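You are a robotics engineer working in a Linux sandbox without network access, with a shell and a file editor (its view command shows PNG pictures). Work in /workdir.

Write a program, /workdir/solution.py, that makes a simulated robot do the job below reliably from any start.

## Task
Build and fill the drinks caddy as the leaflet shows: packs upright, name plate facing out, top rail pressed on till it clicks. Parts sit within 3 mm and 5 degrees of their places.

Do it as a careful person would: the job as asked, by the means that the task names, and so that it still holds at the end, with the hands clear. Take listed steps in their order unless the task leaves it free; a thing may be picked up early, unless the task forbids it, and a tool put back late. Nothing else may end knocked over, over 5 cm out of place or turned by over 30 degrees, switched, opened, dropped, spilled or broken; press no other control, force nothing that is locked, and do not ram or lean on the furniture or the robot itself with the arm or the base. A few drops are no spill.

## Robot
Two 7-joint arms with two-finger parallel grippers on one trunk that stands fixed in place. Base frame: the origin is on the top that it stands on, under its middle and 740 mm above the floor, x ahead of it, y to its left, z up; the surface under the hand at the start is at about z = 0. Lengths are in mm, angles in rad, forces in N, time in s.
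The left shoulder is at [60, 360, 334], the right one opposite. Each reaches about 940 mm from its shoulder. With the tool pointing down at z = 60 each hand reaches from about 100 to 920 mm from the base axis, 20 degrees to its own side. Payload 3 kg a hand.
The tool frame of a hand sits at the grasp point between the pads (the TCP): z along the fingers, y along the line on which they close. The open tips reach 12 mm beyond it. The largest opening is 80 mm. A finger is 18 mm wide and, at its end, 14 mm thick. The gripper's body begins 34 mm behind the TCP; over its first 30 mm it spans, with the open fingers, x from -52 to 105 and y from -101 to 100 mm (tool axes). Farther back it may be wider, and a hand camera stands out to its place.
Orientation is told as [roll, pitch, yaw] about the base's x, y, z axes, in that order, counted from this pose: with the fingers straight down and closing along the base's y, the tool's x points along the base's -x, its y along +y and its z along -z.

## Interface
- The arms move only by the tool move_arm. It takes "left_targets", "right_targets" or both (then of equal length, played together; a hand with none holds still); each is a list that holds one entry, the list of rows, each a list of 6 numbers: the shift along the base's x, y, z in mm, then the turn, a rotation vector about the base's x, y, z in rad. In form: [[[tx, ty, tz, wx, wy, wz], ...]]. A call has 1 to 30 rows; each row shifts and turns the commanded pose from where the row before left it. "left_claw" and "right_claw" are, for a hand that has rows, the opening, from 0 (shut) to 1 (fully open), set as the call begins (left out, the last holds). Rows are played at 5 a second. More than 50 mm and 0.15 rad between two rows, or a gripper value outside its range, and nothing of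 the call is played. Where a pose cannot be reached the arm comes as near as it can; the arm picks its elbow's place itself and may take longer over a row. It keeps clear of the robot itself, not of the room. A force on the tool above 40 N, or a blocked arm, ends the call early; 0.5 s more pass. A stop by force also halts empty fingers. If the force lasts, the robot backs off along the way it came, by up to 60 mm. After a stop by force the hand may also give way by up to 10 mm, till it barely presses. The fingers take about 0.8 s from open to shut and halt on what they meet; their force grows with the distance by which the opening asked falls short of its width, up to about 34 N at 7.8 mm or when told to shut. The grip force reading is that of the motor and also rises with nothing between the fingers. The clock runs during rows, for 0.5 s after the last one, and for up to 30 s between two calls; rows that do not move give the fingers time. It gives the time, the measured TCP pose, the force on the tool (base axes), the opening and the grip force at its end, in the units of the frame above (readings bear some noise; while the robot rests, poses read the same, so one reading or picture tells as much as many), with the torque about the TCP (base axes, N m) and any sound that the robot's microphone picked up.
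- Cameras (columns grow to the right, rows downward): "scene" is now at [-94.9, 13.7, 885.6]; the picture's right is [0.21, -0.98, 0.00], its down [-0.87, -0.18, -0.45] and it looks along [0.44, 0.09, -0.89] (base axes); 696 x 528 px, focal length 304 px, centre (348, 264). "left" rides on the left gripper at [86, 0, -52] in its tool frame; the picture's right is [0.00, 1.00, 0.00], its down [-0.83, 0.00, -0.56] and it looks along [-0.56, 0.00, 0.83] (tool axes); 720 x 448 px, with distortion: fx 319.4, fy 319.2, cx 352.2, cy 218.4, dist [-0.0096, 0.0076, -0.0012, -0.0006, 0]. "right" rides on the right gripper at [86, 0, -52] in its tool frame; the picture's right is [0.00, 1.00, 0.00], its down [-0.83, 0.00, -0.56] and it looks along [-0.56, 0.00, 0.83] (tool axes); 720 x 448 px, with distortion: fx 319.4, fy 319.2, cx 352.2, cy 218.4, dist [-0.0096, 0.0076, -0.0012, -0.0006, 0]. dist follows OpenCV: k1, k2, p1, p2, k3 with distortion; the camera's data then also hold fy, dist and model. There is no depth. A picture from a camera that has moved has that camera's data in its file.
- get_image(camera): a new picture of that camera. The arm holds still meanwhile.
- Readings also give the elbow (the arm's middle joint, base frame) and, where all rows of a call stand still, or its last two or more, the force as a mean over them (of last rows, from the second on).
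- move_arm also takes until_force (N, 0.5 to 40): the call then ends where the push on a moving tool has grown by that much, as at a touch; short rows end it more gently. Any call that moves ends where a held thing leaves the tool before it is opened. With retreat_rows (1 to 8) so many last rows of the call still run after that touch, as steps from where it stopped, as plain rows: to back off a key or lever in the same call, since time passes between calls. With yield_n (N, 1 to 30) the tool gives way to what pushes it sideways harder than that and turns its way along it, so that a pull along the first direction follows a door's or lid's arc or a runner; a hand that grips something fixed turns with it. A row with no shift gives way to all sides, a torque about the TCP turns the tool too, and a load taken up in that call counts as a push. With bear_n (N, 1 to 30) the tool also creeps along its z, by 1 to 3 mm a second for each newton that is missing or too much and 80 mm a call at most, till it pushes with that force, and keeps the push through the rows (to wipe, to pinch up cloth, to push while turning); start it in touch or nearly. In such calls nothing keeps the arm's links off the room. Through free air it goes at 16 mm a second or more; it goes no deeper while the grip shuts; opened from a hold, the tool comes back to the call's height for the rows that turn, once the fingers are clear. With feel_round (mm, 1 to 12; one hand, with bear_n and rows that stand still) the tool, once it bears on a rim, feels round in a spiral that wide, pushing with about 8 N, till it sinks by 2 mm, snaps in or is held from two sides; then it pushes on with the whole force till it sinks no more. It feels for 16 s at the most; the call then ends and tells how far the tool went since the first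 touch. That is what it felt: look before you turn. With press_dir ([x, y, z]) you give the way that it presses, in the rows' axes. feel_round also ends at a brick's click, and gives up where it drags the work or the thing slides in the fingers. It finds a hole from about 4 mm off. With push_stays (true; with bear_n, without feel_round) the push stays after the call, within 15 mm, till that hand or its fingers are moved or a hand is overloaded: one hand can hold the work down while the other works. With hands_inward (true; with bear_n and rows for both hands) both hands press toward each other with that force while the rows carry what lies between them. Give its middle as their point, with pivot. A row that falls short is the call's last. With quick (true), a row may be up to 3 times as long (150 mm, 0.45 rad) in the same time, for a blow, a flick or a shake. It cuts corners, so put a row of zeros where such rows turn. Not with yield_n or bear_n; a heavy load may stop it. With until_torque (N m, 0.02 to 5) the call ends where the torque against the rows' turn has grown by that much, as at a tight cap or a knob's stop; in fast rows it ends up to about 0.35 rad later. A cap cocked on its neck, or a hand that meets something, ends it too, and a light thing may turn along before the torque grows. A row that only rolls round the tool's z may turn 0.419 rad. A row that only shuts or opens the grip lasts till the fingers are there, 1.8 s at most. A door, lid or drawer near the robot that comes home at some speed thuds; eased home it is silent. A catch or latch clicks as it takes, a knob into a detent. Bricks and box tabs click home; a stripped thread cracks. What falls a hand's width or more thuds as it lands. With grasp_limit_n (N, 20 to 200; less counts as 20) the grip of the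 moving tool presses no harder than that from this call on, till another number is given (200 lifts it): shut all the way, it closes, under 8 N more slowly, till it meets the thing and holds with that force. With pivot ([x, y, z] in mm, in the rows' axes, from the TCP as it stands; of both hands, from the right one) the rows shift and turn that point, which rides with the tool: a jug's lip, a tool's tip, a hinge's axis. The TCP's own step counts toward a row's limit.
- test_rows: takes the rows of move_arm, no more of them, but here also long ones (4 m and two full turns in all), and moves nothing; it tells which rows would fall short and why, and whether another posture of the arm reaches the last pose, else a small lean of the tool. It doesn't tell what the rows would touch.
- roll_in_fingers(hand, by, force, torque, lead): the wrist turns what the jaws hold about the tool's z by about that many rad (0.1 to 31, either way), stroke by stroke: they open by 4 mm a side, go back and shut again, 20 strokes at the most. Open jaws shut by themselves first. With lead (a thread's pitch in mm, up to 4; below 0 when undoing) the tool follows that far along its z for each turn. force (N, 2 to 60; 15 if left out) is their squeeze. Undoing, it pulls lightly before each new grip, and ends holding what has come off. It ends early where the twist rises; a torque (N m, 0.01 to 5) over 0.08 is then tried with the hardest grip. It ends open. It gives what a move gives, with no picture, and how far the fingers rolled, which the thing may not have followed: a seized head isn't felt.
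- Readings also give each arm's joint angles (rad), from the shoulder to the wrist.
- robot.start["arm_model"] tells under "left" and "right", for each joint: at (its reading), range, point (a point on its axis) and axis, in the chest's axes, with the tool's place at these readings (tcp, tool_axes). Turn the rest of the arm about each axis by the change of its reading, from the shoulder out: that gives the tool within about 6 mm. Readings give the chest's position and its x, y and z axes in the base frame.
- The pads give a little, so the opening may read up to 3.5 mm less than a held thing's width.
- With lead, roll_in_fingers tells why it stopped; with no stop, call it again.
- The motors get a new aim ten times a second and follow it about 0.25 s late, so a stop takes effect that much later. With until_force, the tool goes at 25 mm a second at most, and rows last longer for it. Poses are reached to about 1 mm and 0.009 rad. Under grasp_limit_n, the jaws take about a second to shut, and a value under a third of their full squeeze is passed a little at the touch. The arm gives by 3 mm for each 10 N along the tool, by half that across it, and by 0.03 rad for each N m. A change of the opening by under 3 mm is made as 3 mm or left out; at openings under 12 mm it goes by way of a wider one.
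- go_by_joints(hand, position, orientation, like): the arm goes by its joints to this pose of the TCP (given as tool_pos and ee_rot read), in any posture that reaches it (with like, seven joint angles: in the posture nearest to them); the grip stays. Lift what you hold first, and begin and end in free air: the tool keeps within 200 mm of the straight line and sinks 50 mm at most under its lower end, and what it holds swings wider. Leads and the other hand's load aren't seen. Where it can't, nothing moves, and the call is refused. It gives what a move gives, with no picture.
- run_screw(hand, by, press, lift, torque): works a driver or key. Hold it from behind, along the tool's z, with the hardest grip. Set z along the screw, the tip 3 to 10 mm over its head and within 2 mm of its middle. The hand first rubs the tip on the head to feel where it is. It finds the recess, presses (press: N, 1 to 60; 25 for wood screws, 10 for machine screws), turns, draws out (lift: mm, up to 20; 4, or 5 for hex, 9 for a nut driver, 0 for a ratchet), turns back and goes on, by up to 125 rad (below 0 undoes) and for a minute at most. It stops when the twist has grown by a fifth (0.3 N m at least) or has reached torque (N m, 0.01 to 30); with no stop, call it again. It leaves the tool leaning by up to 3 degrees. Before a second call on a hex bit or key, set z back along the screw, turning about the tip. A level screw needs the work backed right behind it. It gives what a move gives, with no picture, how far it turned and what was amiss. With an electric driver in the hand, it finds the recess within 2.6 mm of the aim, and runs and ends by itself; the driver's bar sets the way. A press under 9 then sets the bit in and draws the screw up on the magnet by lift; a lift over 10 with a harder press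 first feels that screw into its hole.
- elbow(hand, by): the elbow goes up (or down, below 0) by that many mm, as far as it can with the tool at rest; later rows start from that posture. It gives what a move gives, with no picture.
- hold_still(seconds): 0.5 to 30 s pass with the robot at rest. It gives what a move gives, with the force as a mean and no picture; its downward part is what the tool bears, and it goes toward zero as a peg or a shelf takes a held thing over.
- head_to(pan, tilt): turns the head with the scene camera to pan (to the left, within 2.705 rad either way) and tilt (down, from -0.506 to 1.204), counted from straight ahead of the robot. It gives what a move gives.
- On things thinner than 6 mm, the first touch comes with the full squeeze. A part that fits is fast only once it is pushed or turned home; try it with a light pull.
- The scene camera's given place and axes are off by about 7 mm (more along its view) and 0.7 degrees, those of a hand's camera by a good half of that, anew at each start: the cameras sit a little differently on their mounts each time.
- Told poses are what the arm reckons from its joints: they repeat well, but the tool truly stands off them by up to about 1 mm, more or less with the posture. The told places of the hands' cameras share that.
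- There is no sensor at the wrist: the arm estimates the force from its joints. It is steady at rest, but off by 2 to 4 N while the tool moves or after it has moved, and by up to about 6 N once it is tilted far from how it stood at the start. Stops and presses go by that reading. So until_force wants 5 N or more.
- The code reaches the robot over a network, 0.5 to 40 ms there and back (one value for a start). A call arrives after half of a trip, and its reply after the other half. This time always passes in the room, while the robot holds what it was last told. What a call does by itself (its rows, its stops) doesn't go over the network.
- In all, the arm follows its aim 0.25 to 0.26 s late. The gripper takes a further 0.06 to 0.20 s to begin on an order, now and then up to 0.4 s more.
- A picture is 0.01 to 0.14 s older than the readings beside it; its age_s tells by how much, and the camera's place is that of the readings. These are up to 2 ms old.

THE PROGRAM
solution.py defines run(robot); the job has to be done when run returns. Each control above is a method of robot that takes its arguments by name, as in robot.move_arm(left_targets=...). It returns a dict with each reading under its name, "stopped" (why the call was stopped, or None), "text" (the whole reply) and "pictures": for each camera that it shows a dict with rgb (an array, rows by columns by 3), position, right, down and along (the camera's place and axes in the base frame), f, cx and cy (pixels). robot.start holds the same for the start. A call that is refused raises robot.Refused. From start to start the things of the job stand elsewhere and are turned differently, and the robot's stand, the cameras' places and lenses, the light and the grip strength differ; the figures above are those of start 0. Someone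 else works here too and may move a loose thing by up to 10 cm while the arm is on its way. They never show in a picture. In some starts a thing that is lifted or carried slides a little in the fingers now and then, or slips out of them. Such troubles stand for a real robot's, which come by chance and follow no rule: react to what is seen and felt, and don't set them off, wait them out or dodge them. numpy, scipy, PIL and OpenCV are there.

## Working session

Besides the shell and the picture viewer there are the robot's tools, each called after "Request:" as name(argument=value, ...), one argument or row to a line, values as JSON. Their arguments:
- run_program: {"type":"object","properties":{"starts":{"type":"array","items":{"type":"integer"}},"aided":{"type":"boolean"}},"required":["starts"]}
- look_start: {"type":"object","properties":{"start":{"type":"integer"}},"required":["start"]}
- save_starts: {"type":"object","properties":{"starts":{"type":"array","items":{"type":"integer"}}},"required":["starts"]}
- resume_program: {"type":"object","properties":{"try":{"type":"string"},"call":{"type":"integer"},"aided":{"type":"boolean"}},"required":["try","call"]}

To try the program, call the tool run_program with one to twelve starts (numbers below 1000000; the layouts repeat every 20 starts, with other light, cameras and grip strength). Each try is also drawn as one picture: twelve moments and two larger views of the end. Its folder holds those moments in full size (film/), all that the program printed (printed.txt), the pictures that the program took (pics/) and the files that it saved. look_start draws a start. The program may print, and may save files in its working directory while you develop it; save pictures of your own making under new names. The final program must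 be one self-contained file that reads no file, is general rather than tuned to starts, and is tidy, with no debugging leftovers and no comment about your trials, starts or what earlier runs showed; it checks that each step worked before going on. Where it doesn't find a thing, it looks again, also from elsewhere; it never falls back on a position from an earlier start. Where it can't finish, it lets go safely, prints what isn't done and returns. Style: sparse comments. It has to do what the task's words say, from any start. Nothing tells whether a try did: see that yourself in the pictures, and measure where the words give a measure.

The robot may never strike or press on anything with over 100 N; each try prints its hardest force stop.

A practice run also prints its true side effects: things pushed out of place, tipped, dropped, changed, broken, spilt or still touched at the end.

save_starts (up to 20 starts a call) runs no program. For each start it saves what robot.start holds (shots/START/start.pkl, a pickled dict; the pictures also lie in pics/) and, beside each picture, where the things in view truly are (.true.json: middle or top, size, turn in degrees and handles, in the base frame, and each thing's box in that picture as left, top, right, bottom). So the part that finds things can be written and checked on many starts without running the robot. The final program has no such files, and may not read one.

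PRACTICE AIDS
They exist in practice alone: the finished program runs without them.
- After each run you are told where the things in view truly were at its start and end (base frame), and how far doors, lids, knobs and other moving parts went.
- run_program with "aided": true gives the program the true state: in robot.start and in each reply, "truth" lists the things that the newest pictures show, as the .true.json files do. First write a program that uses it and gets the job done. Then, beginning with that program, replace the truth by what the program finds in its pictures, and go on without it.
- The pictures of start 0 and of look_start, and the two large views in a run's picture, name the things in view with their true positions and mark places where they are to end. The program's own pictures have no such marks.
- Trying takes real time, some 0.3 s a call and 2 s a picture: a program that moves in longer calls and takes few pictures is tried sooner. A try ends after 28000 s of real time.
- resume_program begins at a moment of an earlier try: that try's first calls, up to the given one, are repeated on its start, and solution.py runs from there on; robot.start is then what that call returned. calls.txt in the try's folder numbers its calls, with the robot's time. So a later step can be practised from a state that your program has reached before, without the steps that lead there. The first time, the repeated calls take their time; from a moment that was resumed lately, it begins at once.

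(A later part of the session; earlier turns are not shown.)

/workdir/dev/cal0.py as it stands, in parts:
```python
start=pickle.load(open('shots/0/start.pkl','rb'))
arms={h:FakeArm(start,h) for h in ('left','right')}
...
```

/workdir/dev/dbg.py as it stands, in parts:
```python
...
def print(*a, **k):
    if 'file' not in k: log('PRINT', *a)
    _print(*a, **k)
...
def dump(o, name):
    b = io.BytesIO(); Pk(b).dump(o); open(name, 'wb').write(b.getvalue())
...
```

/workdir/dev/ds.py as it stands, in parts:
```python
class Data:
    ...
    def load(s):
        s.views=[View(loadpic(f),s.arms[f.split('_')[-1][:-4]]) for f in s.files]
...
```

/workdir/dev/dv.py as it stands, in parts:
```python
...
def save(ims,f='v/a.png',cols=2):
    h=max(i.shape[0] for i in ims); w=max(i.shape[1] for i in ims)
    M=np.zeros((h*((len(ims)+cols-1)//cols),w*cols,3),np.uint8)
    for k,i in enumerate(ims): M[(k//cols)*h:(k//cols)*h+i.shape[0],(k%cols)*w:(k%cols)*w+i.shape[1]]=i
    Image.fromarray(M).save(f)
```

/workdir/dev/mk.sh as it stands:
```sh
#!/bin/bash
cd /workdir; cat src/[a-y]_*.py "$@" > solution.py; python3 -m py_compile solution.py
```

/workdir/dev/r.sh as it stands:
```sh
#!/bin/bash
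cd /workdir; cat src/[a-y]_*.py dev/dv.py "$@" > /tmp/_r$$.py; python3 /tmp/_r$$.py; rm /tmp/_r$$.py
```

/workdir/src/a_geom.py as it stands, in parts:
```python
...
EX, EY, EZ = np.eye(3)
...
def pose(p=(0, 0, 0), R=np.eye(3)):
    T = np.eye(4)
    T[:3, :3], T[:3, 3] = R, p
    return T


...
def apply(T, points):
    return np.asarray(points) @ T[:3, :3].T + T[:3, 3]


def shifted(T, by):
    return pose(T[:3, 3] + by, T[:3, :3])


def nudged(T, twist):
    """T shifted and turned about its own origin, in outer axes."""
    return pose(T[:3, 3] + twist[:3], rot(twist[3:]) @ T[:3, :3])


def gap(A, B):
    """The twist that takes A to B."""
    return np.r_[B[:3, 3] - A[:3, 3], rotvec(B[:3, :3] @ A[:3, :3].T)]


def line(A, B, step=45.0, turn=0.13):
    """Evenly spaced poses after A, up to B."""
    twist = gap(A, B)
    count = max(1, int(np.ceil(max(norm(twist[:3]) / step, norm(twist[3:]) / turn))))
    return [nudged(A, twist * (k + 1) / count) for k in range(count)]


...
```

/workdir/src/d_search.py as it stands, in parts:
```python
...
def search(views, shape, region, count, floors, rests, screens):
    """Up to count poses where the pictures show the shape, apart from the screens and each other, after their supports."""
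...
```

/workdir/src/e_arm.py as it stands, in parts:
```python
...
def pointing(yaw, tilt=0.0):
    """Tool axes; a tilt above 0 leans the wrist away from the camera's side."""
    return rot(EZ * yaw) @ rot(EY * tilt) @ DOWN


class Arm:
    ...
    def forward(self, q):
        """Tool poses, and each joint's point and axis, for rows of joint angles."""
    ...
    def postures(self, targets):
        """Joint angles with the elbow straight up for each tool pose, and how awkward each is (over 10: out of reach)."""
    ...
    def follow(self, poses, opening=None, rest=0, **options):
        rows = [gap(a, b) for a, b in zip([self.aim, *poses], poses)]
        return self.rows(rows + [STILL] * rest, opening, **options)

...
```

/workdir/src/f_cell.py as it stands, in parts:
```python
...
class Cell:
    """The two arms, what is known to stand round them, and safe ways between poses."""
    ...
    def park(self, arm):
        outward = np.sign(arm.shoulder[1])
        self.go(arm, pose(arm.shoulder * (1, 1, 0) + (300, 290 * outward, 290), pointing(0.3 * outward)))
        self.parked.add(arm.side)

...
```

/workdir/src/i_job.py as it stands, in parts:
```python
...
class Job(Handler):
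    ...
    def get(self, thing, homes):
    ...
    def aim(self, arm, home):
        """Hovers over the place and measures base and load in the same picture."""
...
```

Request:
run_program(
  starts=[42,44,28,30],
  aided=true,
)

```text
start 42: the program ran to its end; ended at 235 s after 103 calls; force stops 0; side effects: none; picture: runs/009_start42/film.png
truly, at the start (base frame, mm): caddy base middle [246.0, 75.0, 9.0], turned -6.0 degrees; long side middle [231.0, 393.0, 37.0], turned -87.0 degrees; long side middle [296.0, 396.0, 37.0], turned -87.0 degrees; thick middle wall middle [366.0, 400.0, 44.0], turned -87.0 degrees; dark divider middle [224.0, -155.0, 33.0], turned 0.0 degrees; dark divider middle [225.0, -295.0, 33.0], turned 0.0 degrees; dark divider middle [270.0, -154.0, 33.0], turned 0.0 degrees; dark divider middle [271.0, -294.0, 33.0], turned 0.0 degrees; dark divider middle [316.0, -154.0, 33.0], turned 0.0 degrees; name plate middle [317.0, -294.0, 27.0], turned -90.0 degrees; orange drink pack middle [412.0, -51.0, 41.0], turned -4.0 degrees; cocoa drink pack middle [379.0, -260.0, 51.0], turned -90.0 degrees; lemon drink pack middle [445.0, -331.0, 51.0], turned -90.0 degrees; mint drink pack middle [378.0, -116.0, 51.0], turned -90.0 degrees; berry drink pack middle [379.0, -332.0, 51.0], turned -90.0 degrees; coffee drink pack middle [445.0, -259.0, 51.0], turned -90.0 degrees
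truly, at the end (base frame, mm): caddy base middle [246.0, 75.0, 9.0], turned -5.0 degrees; long side middle [231.0, 393.0, 37.0], turned -87.0 degrees; long side middle [296.0, 396.0, 37.0], turned -87.0 degrees; thick middle wall middle [366.0, 400.0, 44.0], turned -87.0 degrees; dark divider middle [224.0, -155.0, 33.0], turned 0.0 degrees; dark divider middle [225.0, -295.0, 33.0], turned 0.0 degrees; dark divider middle [270.0, -154.0, 33.0], turned 0.0 degrees; dark divider middle [271.0, -294.0, 33.0], turned 0.0 degrees; dark divider middle [316.0, -154.0, 33.0], turned 0.0 degrees; name plate middle [241.0, 14.0, 27.0], turned 174.0 degrees; orange drink pack middle [412.0, -51.0, 41.0], turned -4.0 degrees; cocoa drink pack middle [361.0, -634.0, 41.0], turned 135.0 degrees; lemon drink pack middle [445.0, -331.0, 51.0], turned -90.0 degrees; mint drink pack middle [378.0, -116.0, 51.0], turned -90.0 degrees; berry drink pack middle [558.0, -248.0, 41.0], turned -45.0 degrees; coffee drink pack middle [445.0, -259.0, 51.0], turned -90.0 degrees
long side: the right hand fell short
long side: the right hand fell short
long side: the right hand fell short
long side: the right hand fell short
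long side: the right hand fell short
long side: the right hand fell short
Not finished: the long side would not go in
4, in run
    try: _run(Spy(robot))
         ~~~~^^^^^^^^^^^^
  File "solution.py", line 1484, in run
    job.finish()
    ~~~~~~~~~~^^
  File "solution.py", line 1475, in finish
    self.park(arm)
    ~~~~~~~~~^^^^^
  File "solution.py", line 902, in park
    self.go(arm, pose(arm.shoulder * (1, 1, 0) + (300, 290 * outward, 290), pointing(0.3 * outward)))
    ~~~~~~~^^^^^^^^^^^^^^^^^^^^^^^^^^^^^^^^^^^^^^^^^^^^^^^^^^^^^^^^^^^^^^^^^^^^^^^^^^^^^^^^^^^^^^^^^^
  File "solution.py", line 898, in go
    raise Trouble("the %s hand fell short" % arm.side)
<run_path>.Trouble: the right hand fell short

start 44: the program ran to its end; ended at 199 s after 99 calls; force stops 0; side effects: none; picture: runs/009_start44/film.png
truly, at the start (base frame, mm): caddy base middle [329.0, 180.0, 9.0], turned 130.0 degrees; long side middle [238.0, 485.0, 37.0], turned -90.0 degrees; long side middle [303.0, 485.0, 37.0], turned -90.0 degrees; thick middle wall middle [373.0, 485.0, 44.0], turned -90.0 degrees; dark divider middle [226.0, -55.0, 33.0], turned 0.0 degrees; dark divider middle [226.0, -195.0, 33.0], turned 0.0 degrees; dark divider middle [272.0, -55.0, 33.0], turned 0.0 degrees; dark divider middle [272.0, -195.0, 33.0], turned 0.0 degrees; dark divider middle [318.0, -55.0, 33.0], turned 0.0 degrees; name plate middle [318.0, -195.0, 27.0], turned -90.0 degrees; orange drink pack middle [461.0, -77.0, 51.0], turned 174.0 degrees; cocoa drink pack middle [365.0, -158.0, 51.0], turned 149.0 degrees; lemon drink pack middle [437.0, -237.0, 51.0], turned -135.0 degrees; mint drink pack middle [380.0, -17.0, 51.0], turned -90.0 degrees; berry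 drink pack middle [380.0, -233.0, 51.0], turned -90.0 degrees; coffee drink pack middle [427.0, -146.0, 51.0], turned 2.0 degrees
truly, at the end (base frame, mm): caddy base middle [330.0, 178.0, 9.0], turned 129.0 degrees; long side middle [238.0, 485.0, 37.0], turned -90.0 degrees; long side middle [303.0, 485.0, 37.0], turned -90.0 degrees; thick middle wall middle [373.0, 485.0, 44.0], turned -90.0 degrees; dark divider middle [226.0, -55.0, 33.0], turned 0.0 degrees; dark divider middle [226.0, -195.0, 33.0], turned 0.0 degrees; dark divider middle [272.0, -55.0, 33.0], turned 0.0 degrees; dark divider middle [272.0, -195.0, 33.0], turned 0.0 degrees; dark divider middle [318.0, -55.0, 33.0], turned 0.0 degrees; name plate middle [378.0, 216.0, 27.0], turned -50.0 degrees; orange drink pack middle [461.0, -77.0, 51.0], turned 174.0 degrees; cocoa drink pack middle [460.0, -370.0, 41.0], turned -180.0 degrees; lemon drink pack middle [437.0, -237.0, 51.0], turned -135.0 degrees; mint drink pack middle [380.0, -17.0, 51.0], turned -90.0 degrees; berry drink pack middle [380.0, -233.0, 51.0], turned -90.0 degrees; coffee drink pack middle [565.0, -371.0, 41.0], turned 0.0 degrees
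long side: the right hand fell short
long side: the right hand fell short
long side: the right hand fell short
long side: the right hand fell short
long side: the right hand fell short
long side: the right hand fell short
Not finished: the long side would not go in
4, in run
    try: _run(Spy(robot))
         ~~~~^^^^^^^^^^^^
  File "solution.py", line 1484, in run
    job.finish()
    ~~~~~~~~~~^^
  File "solution.py", line 1475, in finish
    self.park(arm)
    ~~~~~~~~~^^^^^
  File "solution.py", line 902, in park
    self.go(arm, pose(arm.shoulder * (1, 1, 0) + (300, 290 * outward, 290), pointing(0.3 * outward)))
    ~~~~~~~^^^^^^^^^^^^^^^^^^^^^^^^^^^^^^^^^^^^^^^^^^^^^^^^^^^^^^^^^^^^^^^^^^^^^^^^^^^^^^^^^^^^^^^^^^
  File "solution.py", line 898, in go
    raise Trouble("the %s hand fell short" % arm.side)
<run_path>.Trouble: the right hand fell short

start 28: the program ran to its end; ended at 374 s after 209 calls; force stops 0; side effects: caddy plate is still touched; picture: runs/009_start28/film.png
truly, at the start (base frame, mm): caddy base middle [258.0, 196.0, 9.0], turned 178.0 degrees; long side middle [233.0, 507.0, 37.0], turned -90.0 degrees; long side middle [298.0, 507.0, 37.0], turned -90.0 degrees; thick middle wall middle [368.0, 508.0, 44.0], turned -90.0 degrees; dark divider middle [226.0, -55.0, 33.0], turned 0.0 degrees; dark divider middle [226.0, -195.0, 33.0], turned 0.0 degrees; dark divider middle [272.0, -55.0, 33.0], turned 0.0 degrees; dark divider middle [272.0, -195.0, 33.0], turned 0.0 degrees; dark divider middle [318.0, -55.0, 33.0], turned 0.0 degrees; name plate middle [318.0, -195.0, 27.0], turned -90.0 degrees; orange drink pack middle [457.0, -92.0, 51.0], turned -123.0 degrees; cocoa drink pack middle [396.0, -165.0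, 51.0], turned 37.0 degrees; lemon drink pack middle [446.0, -233.0, 51.0], turned -90.0 degrees; mint drink pack middle [420.0, -23.0, 51.0], turned 106.0 degrees; berry drink pack middle [380.0, -233.0, 51.0], turned -90.0 degrees; coffee drink pack middle [544.0, -143.0, 23.0], turned 0.0 degrees
truly, at the end (base frame, mm): caddy base middle [254.0, 195.0, 9.0], turned 179.0 degrees; long side middle [233.0, 507.0, 37.0], turned -90.0 degrees; long side middle [298.0, 507.0, 37.0], turned -90.0 degrees; dark divider middle [226.0, -55.0, 33.0], turned 0.0 degrees; dark divider middle [226.0, -195.0, 33.0], turned 0.0 degrees; dark divider middle [272.0, -55.0, 33.0], turned 0.0 degrees; dark divider middle [272.0, -195.0, 33.0], turned 0.0 degrees; dark divider middle [318.0, -55.0, 33.0], turned 0.0 degrees; name plate middle [125.0, 240.0, 72.0], turned 2.0 degrees; orange drink pack middle [457.0, -92.0, 51.0], turned -123.0 degrees; cocoa drink pack middle [396.0, -165.0, 51.0], turned 37.0 degrees; lemon drink pack middle [446.0, -233.0, 51.0], turned -90.0 degrees; mint drink pack middle [420.0, -23.0, 51.0], turned 106.0 degrees; berry drink pack middle [560.0, -370.0, 41.0], turned -180.0 degrees; coffee drink pack middle [544.0, -143.0, 23.0], turned 0.0 degrees; chai drink pack middle [380.0, -89.0, 51.0], turned -90.0 degrees
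name plate: it stopped 16 mm above its place
name plate: it stopped 10 mm above its place
name plate: it stopped 4 mm above its place
name plate: it stopped 5 mm above its place
name plate: it stopped 5 mm above its place
name plate: it stopped 15 mm above its place
Not finished: the name plate would not go in
14, in run
    try: _run(Spy(robot))
         ~~~~^^^^^^^^^^^^
  File "solution.py", line 1484, in run
    job.finish()
    ~~~~~~~~~~^^
  File "solution.py", line 1475, in finish
    self.park(arm)
    ~~~~~~~~~^^^^^
  File "solution.py", line 902, in park
    self.go(arm, pose(arm.shoulder * (1, 1, 0) + (300, 290 * outward, 290), pointing(0.3 * outward)))
    ~~~~~~~^^^^^^^^^^^^^^^^^^^^^^^^^^^^^^^^^^^^^^^^^^^^^^^^^^^^^^^^^^^^^^^^^^^^^^^^^^^^^^^^^^^^^^^^^^
  File "solution.py", line 898, in go
    raise Trouble("the %s hand fell short" % arm.side)
<run_path>.Trouble: the left hand fell short

start 30: the program ran to its end; ended at 165 s after 78 calls; force stops 0; side effects: none; picture: runs/009_start30/film.png
truly, at the start (base frame, mm): caddy base middle [300.0, 208.0, 9.0], turned -177.0 degrees; long side middle [238.0, 485.0, 37.0], turned -90.0 degrees; long side middle [303.0, 485.0, 37.0], turned -90.0 degrees; thick middle wall middle [373.0, 485.0, 44.0], turned -90.0 degrees; dark divider middle [226.0, -55.0, 33.0], turned 0.0 degrees; dark divider middle [226.0, -195.0, 33.0], turned 0.0 degrees; dark divider middle [272.0, -55.0, 33.0], turned 0.0 degrees; dark divider middle [272.0, -195.0, 33.0], turned 0.0 degrees; dark divider middle [318.0, -55.0, 33.0], turned 0.0 degrees; name plate middle [318.0, -195.0, 27.0], turned -90.0 degrees; orange drink pack middle [446.0, -89.0, 51.0], turned -90.0 degrees; cocoa drink pack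 middle [380.0, -161.0, 51.0], turned -90.0 degrees; lemon drink pack middle [446.0, -233.0, 51.0], turned -90.0 degrees; mint drink pack middle [379.0, -4.0, 51.0], turned -27.0 degrees; berry drink pack middle [380.0, -233.0, 51.0], turned -90.0 degrees; coffee drink pack middle [446.0, -161.0, 51.0], turned -90.0 degrees
truly, at the end (base frame, mm): caddy base middle [300.0, 208.0, 9.0], turned -177.0 degrees; long side middle [238.0, 485.0, 37.0], turned -90.0 degrees; long side middle [303.0, 485.0, 37.0], turned -90.0 degrees; thick middle wall middle [373.0, 485.0, 44.0], turned -90.0 degrees; dark divider middle [225.0, -55.0, 33.0], turned 0.0 degrees; dark divider middle [222.0, -195.0, 33.0], turned 0.0 degrees; dark divider middle [271.0, -55.0, 33.0], turned 0.0 degrees; dark divider middle [268.0, -195.0, 33.0], turned 0.0 degrees; dark divider middle [317.0, -55.0, 33.0], turned 0.0 degrees; name plate middle [297.0, 269.0, 27.0], turned 3.0 degrees; orange drink pack middle [445.0, -89.0, 51.0], turned -90.0 degrees; cocoa drink pack middle [560.0, -369.0, 41.0], turned 179.0 degrees; lemon drink pack middle [444.0, -233.0, 51.0], turned -90.0 degrees; mint drink pack middle [378.0, -4.0, 51.0], turned -28.0 degrees; berry drink pack middle [378.0, -233.0, 51.0], turned -90.0 degrees; coffee drink pack middle [445.0, -161.0, 51.0], turned -90.0 degrees
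name plate: it does not sit in its place
name plate: neither of its faces can be seen
name plate: neither of its faces can be seen
name plate: neither of its faces can be seen
name plate: neither of its faces can be seen
name plate: neither of its faces can be seen
Not finished: the name plate would not go in
```

```bash
cd /workdir && for s in 44; do sed -n '/TAKE name plate/,$p' runs/009_start$s/log.txt | cut -c1-260 | head -64; done
```

```text
[72 145s r264] TAKE name plate right [ 319.6 -195.5   10.5    0.1    0.    90. ] grasp [ 20.    0.   27.  180.  -11.5 180. ] goal [377.3 218.3   9.8   0.    0.1 129.7]
[73 149s r269]     move_arm r 16 {'right_claw': 0.2} p [318.1, -175.5, 77.9] F [4.5, 0.2, 0.5] w 16.1 gf 0.1  
[74 149s r271] spot name plate pic 30 True sup 0.86 [ 319.3 -195.5   10.7    0.1    0.    89.9] moved [-0.27 -0.    0.14 -0.   -0.   -0.09] truth name plate [318.0, -195.0, 27.0] d=[ 1.4 -0.5  0.7] yaw -90.0 tilt 0
[75 151s r274]     move_arm r 5 {'until_force': 10} p [318.4, -176.1, 37.3] F [2.5, 1.5, -0.1] w 16.1 gf 0.2  
[76 152s r275]     move_arm r 1 {'right_claw': 0.0} p [318.8, -175.8, 37.4] F [2.6, 1.7, 0.5] w 3.5 gf 39.7  
[77 154s r280]     move_arm r 4 {} p [318.6, -175.3, 77.7] F [0.9, 2.9, -0.2] w 3.5 gf 40.0  
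[77 154s r280] taken True
[78 158s r290]     move_arm r 15 {} p [362.7, 233.9, 166.6] F [3.9, 0.3, 1.7] w 3.5 gf 40.1  
[79 158s r292] grasp name plate pic 31 True sup 0.86 change in tool [-1.99 -0.75 -0.86  0.01  0.19  0.06] at [376.4 218.4 139.9  -0.1   0.3 129.8] truth name plate [375.0, 219.0, 156.0] d=[ 1.3 -0.5  0.9] yaw -50.0 tilt 0
[79 158s r292] spot base pic 31 True sup 0.85 [330.4 179.6  -0.5   0.    0.  129.7] moved [ 0.06  0.24 -0.41  0.08  0.02 -0.03] truth caddy base [329.0, 180.0, 9.0] d=[ 1.4 -0.4 -0.5] yaw 130.0 tilt 0
[80 164s r305]     move_arm r 25 {'until_force': 10} p [363.6, 231.2, 54.0] F [2.4, 2.1, 1.0] w 3.5 gf 40.2  
[81 164s r307] grasp name plate pic 32 True sup 0.88 change in tool [-0.05 -0.01 -0.03  0.01 -0.    0.01] at [377.1 216.   27.4  -0.2  -0.1 129.7] truth name plate [376.0, 217.0, 44.0] d=[ 1.1 -1.1  0.4] yaw -50.0 tilt 0
[81 164s r307] spot base pic 32 True sup 0.76 [330.3 179.6  -0.5   0.    0.  129.6] moved [-0.06 -0.01  0.06  0.    0.   -0.02] truth caddy base [329.0, 180.0, 9.0] d=[ 1.3 -0.4 -0.5] yaw 130.0 tilt 0
[82 166s r310]     move_arm r 6 {'until_force': 10} p [364.2, 231.3, 56.0] F [2.9, 0.4, 0.1] w 3.5 gf 40.0  
[82 166s r310] align from [ 1.66 -0.16 -0.45  0.07 -0.21 -0.16]
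[83 167s r313]     move_arm r 4 {} p [365.5, 230.9, 56.9] F [3.2, 0.2, 0.3] w 3.5 gf 40.1  
[84 168s r316]     move_arm r 4 {} p [366.3, 231.0, 56.2] F [3.0, -0.4, 0.9] w 3.5 gf 40.0  
[85 170s r319]     move_arm r 4 {} p [365.7, 230.5, 55.8] F [3.3, 0.4, 1.9] w 3.5 gf 39.5  
[86 171s r321]     move_arm r 4 {} p [366.0, 232.0, 56.2] F [2.9, 1.0, 2.1] w 3.5 gf 39.5  
[87 172s r324]     move_arm r 4 {} p [365.4, 230.7, 56.3] F [1.7, 1.6, 0.8] w 3.5 gf 40.2  
[87 172s r324] align to [ 0.46  0.44 -0.75  0.07 -0.21 -0.16]
[88 175s r329]     move_arm r 10 {'until_force': 7} p [365.9, 231.3, 44.7] F [2.7, 0.6, 2.1] w 3.5 gf 39.9 STOP in row 10 (right hand): touch 
[88 175s r329] crept to [  2.6 -61.1  16.7   0.1  -6.7  -0.1]
[89 178s r336]     move_arm r 14 {'until_force': 14} p [365.9, 230.6, 37.3] F [-0.8, 7.2, 8.3] w 3.4 gf 40.5  
[89 178s r336] crept to [ -1.2 -60.8  11.2  -0.1   0.1   0. ]
[89 178s r336] let go name plate on base [ -1.2 -60.8  11.2  -0.1   0.1   0. ]
[90 180s r338]     move_arm r 1 {'right_claw': 0.12} p [365.9, 230.7, 37.3] F [2.5, 2.8, 1.0] w 10.5 gf 0.0  
[91 182s r339]     move_arm r 5 {} p [367.4, 228.2, 72.5] F [3.1, 2.0, -0.1] w 10.5 gf 0.1  
[92 182s r341] spot base pic 33 True sup 0.74 [331.3 178.1  -0.6   0.    0.  129. ] moved [ 0.94 -1.52 -0.08  0.    0.   -0.64] truth caddy base [330.0, 178.0, 9.0] d=[ 1.3  0.1 -0.6] yaw 129.0 tilt 0
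[92 182s r341] CHECKED name plate True truth name plate [378.0, 216.0, 27.0] d=[ 0.7  0.5 -0.6] yaw -50.0 tilt 0
[92 182s r341] === INSTALL long side
[92 182s r342] TAKE long side right [302.8 485.    9.7   0.   -0.   90. ] grasp [-84.    0.   46.  180.   11.5 180. ] goal [363.2 203.9   9.4   0.    0.  129. ]
[93 184s r344]     move_arm r 10 {'right_claw': 0.23} p [332.9, 337.4, 100.5] F [3.5, 1.5, -0.8] w 18.5 gf 0.0  right hand out of reach, approached as far as the arm can: row 4 (row 4: the arm would meet the other arm; short by 11.0 mm and 0.052 rad)
[93 184s r344] PRINT long side: the right hand fell short
[93 184s r344] TAKE long side right [302.8 485.    9.7   0.   -0.   90. ] grasp [-84.    0.   46.  180.   11.5 180. ] goal [363.2 203.9   9.4   0.    0.  129. ]
[94 186s r345]     move_arm r 3 {'right_claw': 0.23} p [333.1, 337.3, 100.6] F [3.5, 1.6, -0.6] w 18.5 gf 0.0  
[94 186s r345] PRINT long side: the right hand fell short
[94 186s r346] TAKE long side right [302.8 485.    9.7   0.   -0.   90. ] grasp [-84.    0.   46.  180.   11.5 180. ] goal [363.2 203.9   9.4   0.    0.  129. ]
[95 187s r347]     move_arm r 3 {'right_claw': 0.23} p [333.1, 337.3, 100.6] F [3.7, 1.4, -0.7] w 18.5 gf 0.0  
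[95 187s r347] PRINT long side: the right hand fell short
[95 187s r347] TAKE long side right [302.8 485.    9.7   0.   -0.   90. ] grasp [-84.    0.   46.  180.   11.5 180. ] goal [363.2 203.9   9.4   0.    0.  129. ]
[96 188s r349]     move_arm r 3 {'right_claw': 0.23} p [333.1, 337.3, 100.6] F [3.6, 1.6, -0.7] w 18.5 gf 0.0  
[96 188s r349] PRINT long side: the right hand fell short
[96 188s r349] TAKE long side right [302.8 485.    9.7   0.   -0.   90. ] grasp [-84.    0.   46.  180.   11.5 180. ] goal [363.2 203.9   9.4   0.    0.  129. ]
[97 190s r350]     move_arm r 3 {'right_claw': 0.23} p [333.1, 337.3, 100.6] F [3.6, 1.7, -0.7] w 18.5 gf 0.1  
[97 190s r350] PRINT long side: the right hand fell short
[97 190s r351] TAKE long side right [302.8 485.    9.7   0.   -0.   90. ] grasp [-84.    0.   46.  180.   11.5 180. ] goal [363.2 203.9   9.4   0.    0.  129. ]
[98 191s r352]     move_arm r 3 {'right_claw': 0.23} p [333.1, 337.3, 100.6] F [3.5, 1.7, -0.6] w 18.5 gf 0.1  
[98 191s r352] PRINT long side: the right hand fell short
[98 191s r352] PRINT Not finished: the long side would not go in
[99 199s r362]     move_arm r 30 {} p [390.0, -713.7, 295.4] F [1.4, 0.5, -0.4] w 18.5 gf 0.2  
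[99 199s r362] Traceback (most recent call last):
  File "solution.py", line 1614, in run
    try: _run(Spy(robot))
         ~~~~^^^^^^^^^^^^
  File "solution.py", line 1484, in run
    job.finish()
    ~~~~~~~~~~^^
  File "solution.py", line 1475, in finish
    self.park(arm)
    ~~~~~~~~~^^^^^
  File "solution.py", line 902, in park
    self.go(arm, pose(arm.shoulder * (1, 1, 0) + (300, 290 * outward, 290), pointing(0.3 * outward)))
    ~~~~~~~^^^^^^^^^^^^^^^^^^^^^^^^^^^^^^^^^^^^^^^^^^^^^^^^^^^^^^^^^^^^^^^^^^^^^^^^^^^^^^^^^^^^^^^^^^
```

```bash
cd /workdir && for s in 28; do sed -n '/TAKE name plate/,$p' runs/009_start$s/log.txt | cut -c1-230 | head -52; done
```

```text
[57 114s r213] TAKE name plate left [ 316.9 -196.2   10.8    0.     0.    89.8] grasp [-20.    0.   27.  180.  -21.8  -0. ] goal [258.7 255.1  10.2   0.   -0.  178.2]
[58 116s r217]     move_arm r 11 {} p [359.2, -650.1, 289.7] F [0.7, 0.7, -1.2] w 46.3 gf 0.1  
[59 124s r227]     move_arm l 28 {'left_claw': 0.2} p [317.3, -216.1, 78.0] F [0.3, -0.3, 1.1] w 15.6 gf 0.0  
[60 124s r229] spot name plate pic 26 True sup 0.91 [ 318.1 -194.9   10.9    0.     0.    89.9] moved [1.2  1.32 0.07 0.   0.   0.06] truth name plate [318.0, -195.0, 27.0] d=[0.1 0.1 0.9] yaw -90.0 tilt 0
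[61 126s r231]     move_arm l 5 {'until_force': 10} p [318.7, -214.5, 38.0] F [0.0, -0.5, 2.7] w 15.6 gf 0.0  
[62 127s r233]     move_arm l 1 {'left_claw': 0.0} p [318.5, -214.6, 38.1] F [-0.8, -0.9, 2.9] w 3.6 gf 38.1  
[63 128s r237]     move_arm l 4 {} p [318.2, -214.1, 77.5] F [0.4, -0.6, 0.4] w 3.6 gf 37.8  
[63 128s r237] taken True
[64 133s r247]     move_arm l 19 {} p [279.4, 254.6, 167.6] F [1.4, -1.5, 1.8] w 3.6 gf 38.1  
[65 133s r249] grasp name plate pic 27 True sup 0.82 change in tool [ 0.72  0.81 -3.06  0.    1.25  0.05] at [259.7 256.  143.8   0.3  -1.3 178. ] truth name plate [260.0, 255.0, 156.0] d=[0.1 1.1 4.8] yaw -2.0 tilt 0
[65 133s r249] spot base pic 27 True sup 0.75 [257.4 195.8  -0.8   0.    0.  178.1] moved [ 0.65  1.68 -1.03  0.04 -0.03 -0.02] truth caddy base [258.0, 196.0, 9.0] d=[-0.6 -0.2 -0.8] yaw 178.0 tilt 0
[66 139s r262]     move_arm l 26 {'until_force': 10} p [279.2, 254.5, 50.1] F [1.3, -0.3, 2.2] w 3.6 gf 38.4  
[67 139s r263] grasp name plate pic 28 True sup 0.83 change in tool [ 0.04  0.13 -0.04  0.01  0.02 -0.13] at [259.7 256.   25.8  -0.   -0.1 178.1] truth name plate [260.0, 255.0, 39.0] d=[-0.3  1.   3.8] yaw -2.0 tilt 1
[67 139s r263] spot base pic 28 True sup 0.75 [257.5 196.1  -0.7   0.    0.  178.1] moved [ 0.05  0.3   0.13  0.    0.   -0.04] truth caddy base [258.0, 196.0, 9.0] d=[-0.5  0.1 -0.7] yaw 178.0 tilt 0
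[68 140s r267]     move_arm l 6 {'until_force': 10} p [279.2, 254.6, 53.2] F [-0.3, 2.1, 2.9] w 3.6 gf 37.7  
[68 140s r267] align from [-1.19  0.89  0.02 -0.13 -0.18  0.05]
[69 145s r279]     move_arm l 4 {} p [277.8, 255.1, 52.1] F [0.4, 0.5, 0.7] w 3.6 gf 37.8  
[70 146s r282]     move_arm l 4 {} p [278.1, 255.6, 52.6] F [0.3, 0.0, 0.0] w 3.6 gf 37.5  
[70 146s r282] align to [-0.09 -0.11  0.62 -0.01 -0.01 -0.03]
[71 148s r286]     move_arm l 10 {'until_force': 7} p [277.9, 255.5, 46.9] F [0.2, -0.4, 2.9] w 3.6 gf 37.9 STOP in row 5 (left hand): touch 
[71 148s r286] crept to [ -2.5 -61.   21.2  -0.    7.    0. ]
[72 149s r289]     move_arm l 3 {'until_force': 10} p [278.7, 254.9, 52.9] F [-0.4, 1.8, -1.2] w 3.6 gf 37.8  
[72 149s r289] align from [-0.72 -0.21  0.32 -0.18 -0.01  0.18]
[73 150s r292]     move_arm l 4 {} p [277.4, 253.4, 53.0] F [-0.7, 3.2, 0.4] w 3.6 gf 37.8  
[74 152s r295]     move_arm l 4 {} p [279.0, 254.6, 52.5] F [-0.7, 1.4, 2.2] w 3.6 gf 37.8  
[75 153s r297]     move_arm l 4 {} p [277.1, 254.2, 53.5] F [-0.5, 0.6, 1.5] w 3.6 gf 38.3  
[76 154s r300]     move_arm l 4 {} p [278.4, 254.6, 53.6] F [0.5, -0.7, 1.2] w 3.6 gf 38.2  
[77 156s r303]     move_arm l 4 {} p [278.2, 254.7, 53.5] F [-0.4, -1.1, 0.2] w 3.6 gf 38.2  
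[77 156s r303] align to [-0.22 -0.01 -0.28 -0.01 -0.01 -0.09]
[78 158s r307]     move_arm l 10 {'until_force': 7} p [278.0, 254.9, 46.8] F [1.4, -1.0, 2.5] w 3.6 gf 38.2 STOP in row 6 (left hand): touch 
[78 158s r307] crept to [ -2.7 -60.4  21.1  -0.    7.    0.1]
[79 159s r310]     move_arm l 3 {'until_force': 10} p [278.6, 255.6, 53.4] F [0.4, -0.4, 1.2] w 3.6 gf 37.3  
[79 159s r310] align from [-0.56  0.69 -0.18 -0.01 -0.01 -0.09]
[80 160s r313]     move_arm l 4 {} p [278.4, 256.2, 53.3] F [0.0, -1.2, 1.6] w 3.6 gf 37.7  
[81 161s r316]     move_arm l 4 {} p [277.7, 256.8, 53.7] F [-0.5, -0.6, 0.7] w 3.6 gf 38.1  
[82 162s r319]     move_arm l 4 {} p [277.9, 256.0, 53.7] F [1.3, -0.7, 1.4] w 3.6 gf 37.4  
[83 164s r322]     move_arm l 4 {} p [278.2, 256.5, 53.8] F [0.8, 0.5, 2.0] w 3.6 gf 37.6  
[83 164s r322] align to [-0.16 -0.21 -0.58 -0.01  0.1  -0.09]
[84 166s r325]     move_arm l 10 {'until_force': 7} p [279.1, 256.3, 46.2] F [2.2, -2.1, 2.8] w 3.6 gf 37.8 STOP in row 7 (left hand): touch 
[84 166s r325] crept to [ -3.6 -61.7  20.5   0.2   6.7   0.3]
[85 167s r328]     move_arm l 3 {'until_force': 10} p [278.5, 253.7, 53.0] F [0.0, 1.2, 0.5] w 3.6 gf 37.8  
[85 167s r328] align from [-0.54  0.19  0.22 -0.14 -0.47  0.05]
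[85 167s r328] align to [-0.54  0.19  0.22 -0.14 -0.47  0.05]
[86 168s r331]     move_arm l 10 {'until_force': 7} p [278.9, 253.3, 52.7] F [-0.2, 1.5, 1.7] w 3.6 gf 38.1 STOP in row 3 (left hand): touch 
[86 168s r331] crept to [ -3.4 -58.9  27.1  -0.1   6.5   0. ]
[87 169s r333]     move_arm l 2 {'until_force': 10} p [279.4, 256.3, 52.8] F [0.8, -1.2, 0.9] w 3.6 gf 37.6  
[87 169s r333] align from [-1.34  0.79  0.42 -0.03 -0.42 -0.15]
[88 170s r336]     move_arm l 4 {} p [277.5, 257.3, 53.2] F [-1.1, -0.6, 0.7] w 3.6 gf 38.2  
[89 172s r339]     move_arm l 4 {} p [277.9, 256.8, 53.2] F [0.5, -0.3, 1.4] w 3.6 gf 38.0  
[89 172s r339] align to [ 0.16  0.29  0.02 -0.01 -0.01  0.03]
[90 173s r341]     move_arm l 10 {'until_force': 7} p [278.2, 256.2, 51.6] F [0.5, -1.2, 1.7] w 3.6 gf 37.5 STOP in row 3 (left hand): touch 
[90 173s r341] crept to [ -2.7 -61.6  25.9   0.2   6.8   0.2]
```

```bash
cd /workdir && ls runs/009_start44/film | tr '\n' ' '; grep -h "out of reach\|fell short" runs/009_start*/log.txt | grep move_arm | cut -c1-330; grep "move_arm l" runs/009_start44/log.txt | tail -n 2 | cut -c1-200; python3 -c "
from PIL import Image
import glob
f=sorted(glob.glob('runs/009_start44/film/*.png')); im=Image.open(f[10]); print(im.size); im.save('v/m.png')"
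```

```text
00_0s.png 01_12s.png 02_27s.png 03_48s.png 04_65s.png 05_80s.png 06_108s.png 07_129s.png 08_145s.png 09_164s.png 10_182s.png 11_199s.png [209 374s r861]     move_arm l 26 {} p [146.7, 240.9, 71.1] F [1.5, 0.9, 2.5] w 3.6 gf 37.5  left hand out of reach, approached as far as the arm can: row 6 (row 6: the arm would meet the robot's body; short by 25.0 mm and 0.087 rad)
[95 220s r386]     move_arm r 30 {'right_claw': 0.23} p [259.8, 350.2, 109.7] F [3.6, 0.7, 1.0] w 18.0 gf 0.1  right hand out of reach, approached as far as the arm can: row 30 (row 30: the arm would meet the robot's body; short by 34.0 mm and 0.035 rad)
[93 184s r344]     move_arm r 10 {'right_claw': 0.23} p [332.9, 337.4, 100.5] F [3.5, 1.5, -0.8] w 18.5 gf 0.0  right hand out of reach, approached as far as the arm can: row 4 (row 4: the arm would meet the other arm; short by 11.0 mm and 0.052 rad)
[20 41s r65]     move_arm l 30 {} p [359.8, 649.5, 289.8] F [0.0, -1.7, 0.1] w 79.9 gf 0.1  
[21 42s r67]     move_arm l 1 {} p [359.8, 649.5, 289.8] F [0.1, -1.7, 0.3] w 79.9 gf 0.0  
(640, 400)
```

View /workdir/v/m.png

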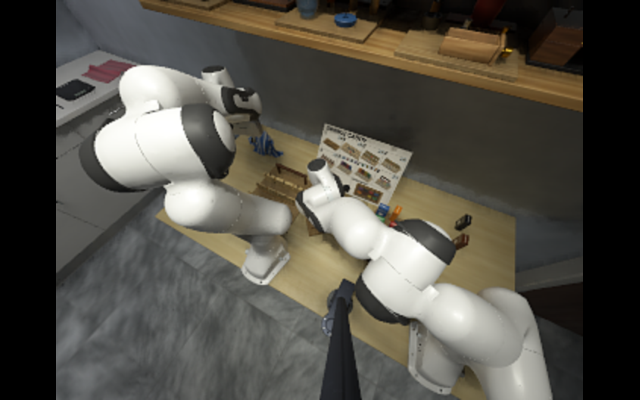

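```bash
cd /workdir && cat > dev/probe.py <<'EOF'

import json,time,re
def run(robot):
    c=Cell(robot); out=[]; t0=time.time(); rng=np.random.default_rng(int(robot.start['left_tool_pos'][0]*10))
    L,R=c.arms['left'],c.arms['right']
    for arm,other in ((R,L),(L,R)):
        sg=np.sign(arm.shoulder[1])
        c.park(other)
        for y0,yaw0 in ((-120*sg,-0.8*sg),(-120*sg,0.8*sg),(80*sg,-0.8*sg),(80*sg,0.8*sg)):
            S=pose((430,y0,200),pointing(yaw0))
            arm.follow(line(arm.aim,shifted(pose(S[:3,3],arm.aim[:3,:3]),EZ*50))); arm.follow(line(arm.aim,S),rest=1)
            n=0
            while n<30:
                p=np.array([rng.uniform(100,260),rng.uniform(-520,520),rng.uniform(40,200)])
                T=pose(p,pointing(yaw0+rng.uniform(-1.4,1.4),rng.choice([0,0,-.3,.3,-.6,.6])))
                tw=gap(arm.aim,T); path=[nudged(arm.aim,tw*(k+1)/30) for k in range(30)]
                q,cost=arm.postures(path)
                if (cost<10).sum()<20 or (cost[:15]>10).any(): continue
                rows=[[float(x) for x in gap(a,b)] for a,b in zip([arm.aim,*path],path)]
                try: rep=robot.test_rows(**{arm.side+'_targets':[rows]})
                except robot.Refused as e: print('refused',e); continue
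                n+=1; out.append(dict(side=arm.side,S=arm.aim.tolist(),T=T.tolist(),text=rep['text'],q=arm.q.tolist(),oq=other.q.tolist()))
                if len(out)==1: print(list(rep.keys()))
    json.dump(out,open('probe.json','w')); print(time.time()-t0)
EOF
dev/mk.sh dev/probe.py
```

```text
(no output)
```

Request:
run_program(
  starts=[0,1],
)

```text
start 0: the program ran to its end; ended at 52 s after 258 calls; force stops 0; side effects: none; picture: runs/010_start0/film.png
truly, at the start (base frame, mm): caddy base middle [294.0, 171.0, 9.0], turned -90.0 degrees; long side middle [228.0, 467.0, 37.0], turned -87.0 degrees; long side middle [293.0, 470.0, 37.0], turned -87.0 degrees; thick middle wall middle [363.0, 474.0, 44.0], turned -87.0 degrees; dark divider middle [226.0, -55.0, 33.0], turned 0.0 degrees; dark divider middle [226.0, -195.0, 33.0], turned 0.0 degrees; dark divider middle [272.0, -55.0, 33.0], turned 0.0 degrees; dark divider middle [272.0, -195.0, 33.0], turned 0.0 degrees; dark divider middle [318.0, -55.0, 33.0], turned 0.0 degrees; name plate middle [318.0, -195.0, 27.0], turned -90.0 degrees; orange drink pack middle [377.0, -160.0, 51.0], turned -152.0 degrees; cocoa drink pack middle [447.0, 41.0, 41.0], turned -169.0 degrees; lemon drink pack middle [529.0, -315.0, 23.0], turned 56.0 degrees; mint drink pack middle [364.0, -71.0, 51.0], turned -89.0 degrees; berry drink pack middle [402.0, -327.0, 23.0], turned 105.0 degrees; coffee drink pack middle [463.0, -125.0, 51.0], turned 5.0 degrees
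truly, at the end (base frame, mm): caddy base middle [294.0, 171.0, 9.0], turned -90.0 degrees; long side middle [228.0, 467.0, 37.0], turned -87.0 degrees; long side middle [293.0, 470.0, 37.0], turned -87.0 degrees; thick middle wall middle [363.0, 474.0, 44.0], turned -87.0 degrees; dark divider middle [226.0, -55.0, 33.0], turned 0.0 degrees; dark divider middle [226.0, -195.0, 33.0], turned 0.0 degrees; dark divider middle [272.0, -55.0, 33.0], turned 0.0 degrees; dark divider middle [272.0, -195.0, 33.0], turned 0.0 degrees; dark divider middle [318.0, -55.0, 33.0], turned 0.0 degrees; name plate middle [318.0, -195.0, 27.0], turned -90.0 degrees; orange drink pack middle [377.0, -160.0, 51.0], turned -152.0 degrees; cocoa drink pack middle [447.0, 41.0, 41.0], turned -169.0 degrees; lemon drink pack middle [529.0, -315.0, 23.0], turned 56.0 degrees; mint drink pack middle [364.0, -71.0, 51.0], turned -89.0 degrees; berry drink pack middle [402.0, -327.0, 23.0], turned 105.0 degrees; coffee drink pack middle [463.0, -125.0, 51.0], turned 5.0 degrees
['stopped', 'text', 'every row is in reach', 'pictures']
186.91167831420898

start 1: the program ran to its end; ended at 50 s after 258 calls; force stops 0; side effects: none; picture: runs/010_start1/film.png
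truly, at the start (base frame, mm): caddy base middle [289.0, 185.0, 9.0], turned -89.0 degrees; long side middle [232.0, 502.0, 37.0], turned -89.0 degrees; long side middle [297.0, 503.0, 37.0], turned -89.0 degrees; thick middle wall middle [367.0, 504.0, 44.0], turned -89.0 degrees; dark divider middle [226.0, -55.0, 33.0], turned 0.0 degrees; dark divider middle [226.0, -195.0, 33.0], turned 0.0 degrees; dark divider middle [272.0, -55.0, 33.0], turned 0.0 degrees; dark divider middle [272.0, -195.0, 33.0], turned 0.0 degrees; dark divider middle [318.0, -55.0, 33.0], turned 0.0 degrees; name plate middle [318.0, -195.0, 27.0], turned -90.0 degrees; orange drink pack middle [543.0, -135.0, 23.0], turned 103.0 degrees; cocoa drink pack middle [369.0, -151.0, 51.0], turned -178.0 degrees; lemon drink pack middle [537.0, -243.0, 23.0], turned -2.0 degrees; mint drink pack middle [437.0, -169.0, 51.0], turned -173.0 degrees; berry drink pack middle [364.0, -221.0, 51.0], turned -13.0 degrees; coffee drink pack middle [409.0, 53.0, 41.0], turned -148.0 degrees
truly, at the end (base frame, mm): caddy base middle [289.0, 185.0, 9.0], turned -89.0 degrees; long side middle [232.0, 502.0, 37.0], turned -89.0 degrees; long side middle [297.0, 503.0, 37.0], turned -89.0 degrees; thick middle wall middle [367.0, 504.0, 44.0], turned -89.0 degrees; dark divider middle [226.0, -55.0, 33.0], turned 0.0 degrees; dark divider middle [226.0, -195.0, 33.0], turned 0.0 degrees; dark divider middle [272.0, -55.0, 33.0], turned 0.0 degrees; dark divider middle [272.0, -195.0, 33.0], turned 0.0 degrees; dark divider middle [318.0, -55.0, 33.0], turned 0.0 degrees; name plate middle [318.0, -195.0, 27.0], turned -90.0 degrees; orange drink pack middle [543.0, -135.0, 23.0], turned 103.0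 degrees; cocoa drink pack middle [369.0, -151.0, 51.0], turned -178.0 degrees; lemon drink pack middle [537.0, -243.0, 23.0], turned -2.0 degrees; mint drink pack middle [437.0, -169.0, 51.0], turned -173.0 degrees; berry drink pack middle [364.0, -221.0, 51.0], turned -13.0 degrees; coffee drink pack middle [409.0, 53.0, 41.0], turned -148.0 degrees
['stopped', 'text', 'right hand would fall short', 'pictures']
183.72021102905273
```

```bash
cd /workdir && cat > /tmp/t.py <<'EOF'
import re,collections
D=sum([json.load(open(f'runs/010_start{s}/probe.json')) for s in (0,1)],[])
for d in D[:3]+D[130:132]: print(d['text'][:700]); print()
C=collections.Counter(re.sub(r'[\d.]+','N',m) for d in D for m in re.findall(r'rows? [\d\-, to]+: ([^;)]*)',d['text'])[:1]); print(C)
EOF
dev/r.sh /tmp/t.py
```

```text
every row is in reach

right hand would fall short: row 23, 24, 25, 26, 27, 28, 29, 30 (row 23: the arm would meet the other arm; short by 8.0 mm and 0.017 rad; no clear posture reaches the last pose from here)

every row is in reach

left hand would fall short: row 28, 29, 30 (row 28: the arm is stretched; short by 12.0 mm and 0.017 rad; no clear posture reaches the last pose from here)

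every row is in reach

Counter({'the arm would meet the other arm': 111, "the arm would meet the robot's body": 43, 'joint N at its end (N is at the shoulder': 22, 'joint N, N at its end (N is at the shoulder': 19, 'the arm is stretched': 19})
```

```bash
cd /workdir && cat > /tmp/t.py <<'EOF'
import re,collections
from scipy.optimize import minimize
D=sum([json.load(open(f'runs/010_start{s}/probe.json')) for s in (0,1)],[])
class FRb:
    start=pickle.load(open('shots/0/start.pkl','rb'))
A={s:Arm(FRb,s) for s in('left','right')}
S=[]
for d in D:
    a=A[d['side']]; s,T=np.array(d['S']),np.array(d['T']); tw=gap(s,T); path=[nudged(s,tw*(k+1)/30) for k in range(30)]
    m=re.search(r'\(row (\d+): ([^;]*); short by ([\d.]+)',d['text']); k=int(m[1])-1 if m else 30; why=m[2] if m else 'ok'
    q,c=a.postures(path); _,pts,ax=a.forward(q)
    S.append(dict(side=d['side'],path=np.array(path),q=q,c=c,pts=pts,k=k,why=why,short=float(m[3]) if m else 0,oq=d['oq']))
pickle.dump(S,open('/tmp/S.pkl','wb'))
print(A['left'].forward(np.array([D[0]['oq']]))[1][0],D[0]['oq'])
import matplotlib; matplotlib.use('Agg'); import matplotlib.pyplot as plt
fig,ax=plt.subplots(1,3,figsize=(17,9))
for s in S:
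    k=min(s['k'],29); sg=1 if s['side']=='right' else -1; col={'ok':'g'}.get(s['why'],'r' if 'other' in s['why'] else 'b' if 'body' in s['why'] else 'y')
    T=s['path'][k]
    for a_,p in zip(ax,(T[:3,3],apply(T,(0,0,-210)),s['pts'][k,5])): a_.plot(p[0],p[1]*sg,col+('.' if s['c'][k]<10 else 'x'))
for a_ in ax: a_.set_aspect('equal'); a_.grid(); a_.plot([60,60,0],[360,-360,0],'k*')
plt.savefig('v/a.png',dpi=80)
EOF
dev/r.sh /tmp/t.py
```

```text
[[ 59.856 359.924 334.1  ]
 [ 59.856 359.924 334.1  ]
 [-48.934 320.297 628.211]
 [  6.095 375.225 655.858]
 [288.355 597.451 497.098]
 [288.355 597.451 497.098]
 [359.628 648.998 390.067]] [-0.349, -0.375, -0.408, 2.55, -0.183, 0.946, -0.326]Traceback (most recent call last):
  File "/tmp/_r3635.py", line 1531, in <module>
    import matplotlib; matplotlib.use('Agg'); import matplotlib.pyplot as plt
    ^^^^^^^^^^^^^^^^^
ModuleNotFoundError: No module named 'matplotlib'
```

```bash
cd /workdir && cat > /tmp/t.py <<'EOF'
S=pickle.load(open('/tmp/S.pkl','rb'))
im=np.full((1150,1700,3),255,np.uint8)
for j in range(3):
    f=lambda x,y:(int(x+50+j*560),int(575-y))
    for x in range(0,500,100): cv2.line(im,f(x,-560),f(x,560),(220,220,220))
    for y in range(-500,600,100): cv2.line(im,f(0,y),f(450,y),(220,220,220))
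    for p in ((60,360),(60,-360),(0,0)): cv2.circle(im,f(*p),8,(0,0,0),2)
    for s in S:
        k=min(s['k'],29); sg=1 if s['side']=='right' else -1; col={'ok':(0,180,0)}.get(s['why'],(255,0,0) if 'other' in s['why'] else (0,0,255) if 'body' in s['why'] else (200,170,0))
        T=s['path'][k]; p=(T[:3,3],apply(T,(0,0,-210)),s['pts'][k,5])[j]
        cv2.circle(im,f(p[0],p[1]*sg),4,col,-1 if s['c'][k]<10 else 1)
Image.fromarray(im).save('v/a.png')
EOF
dev/r.sh /tmp/t.py
```

```text
(no output)
```

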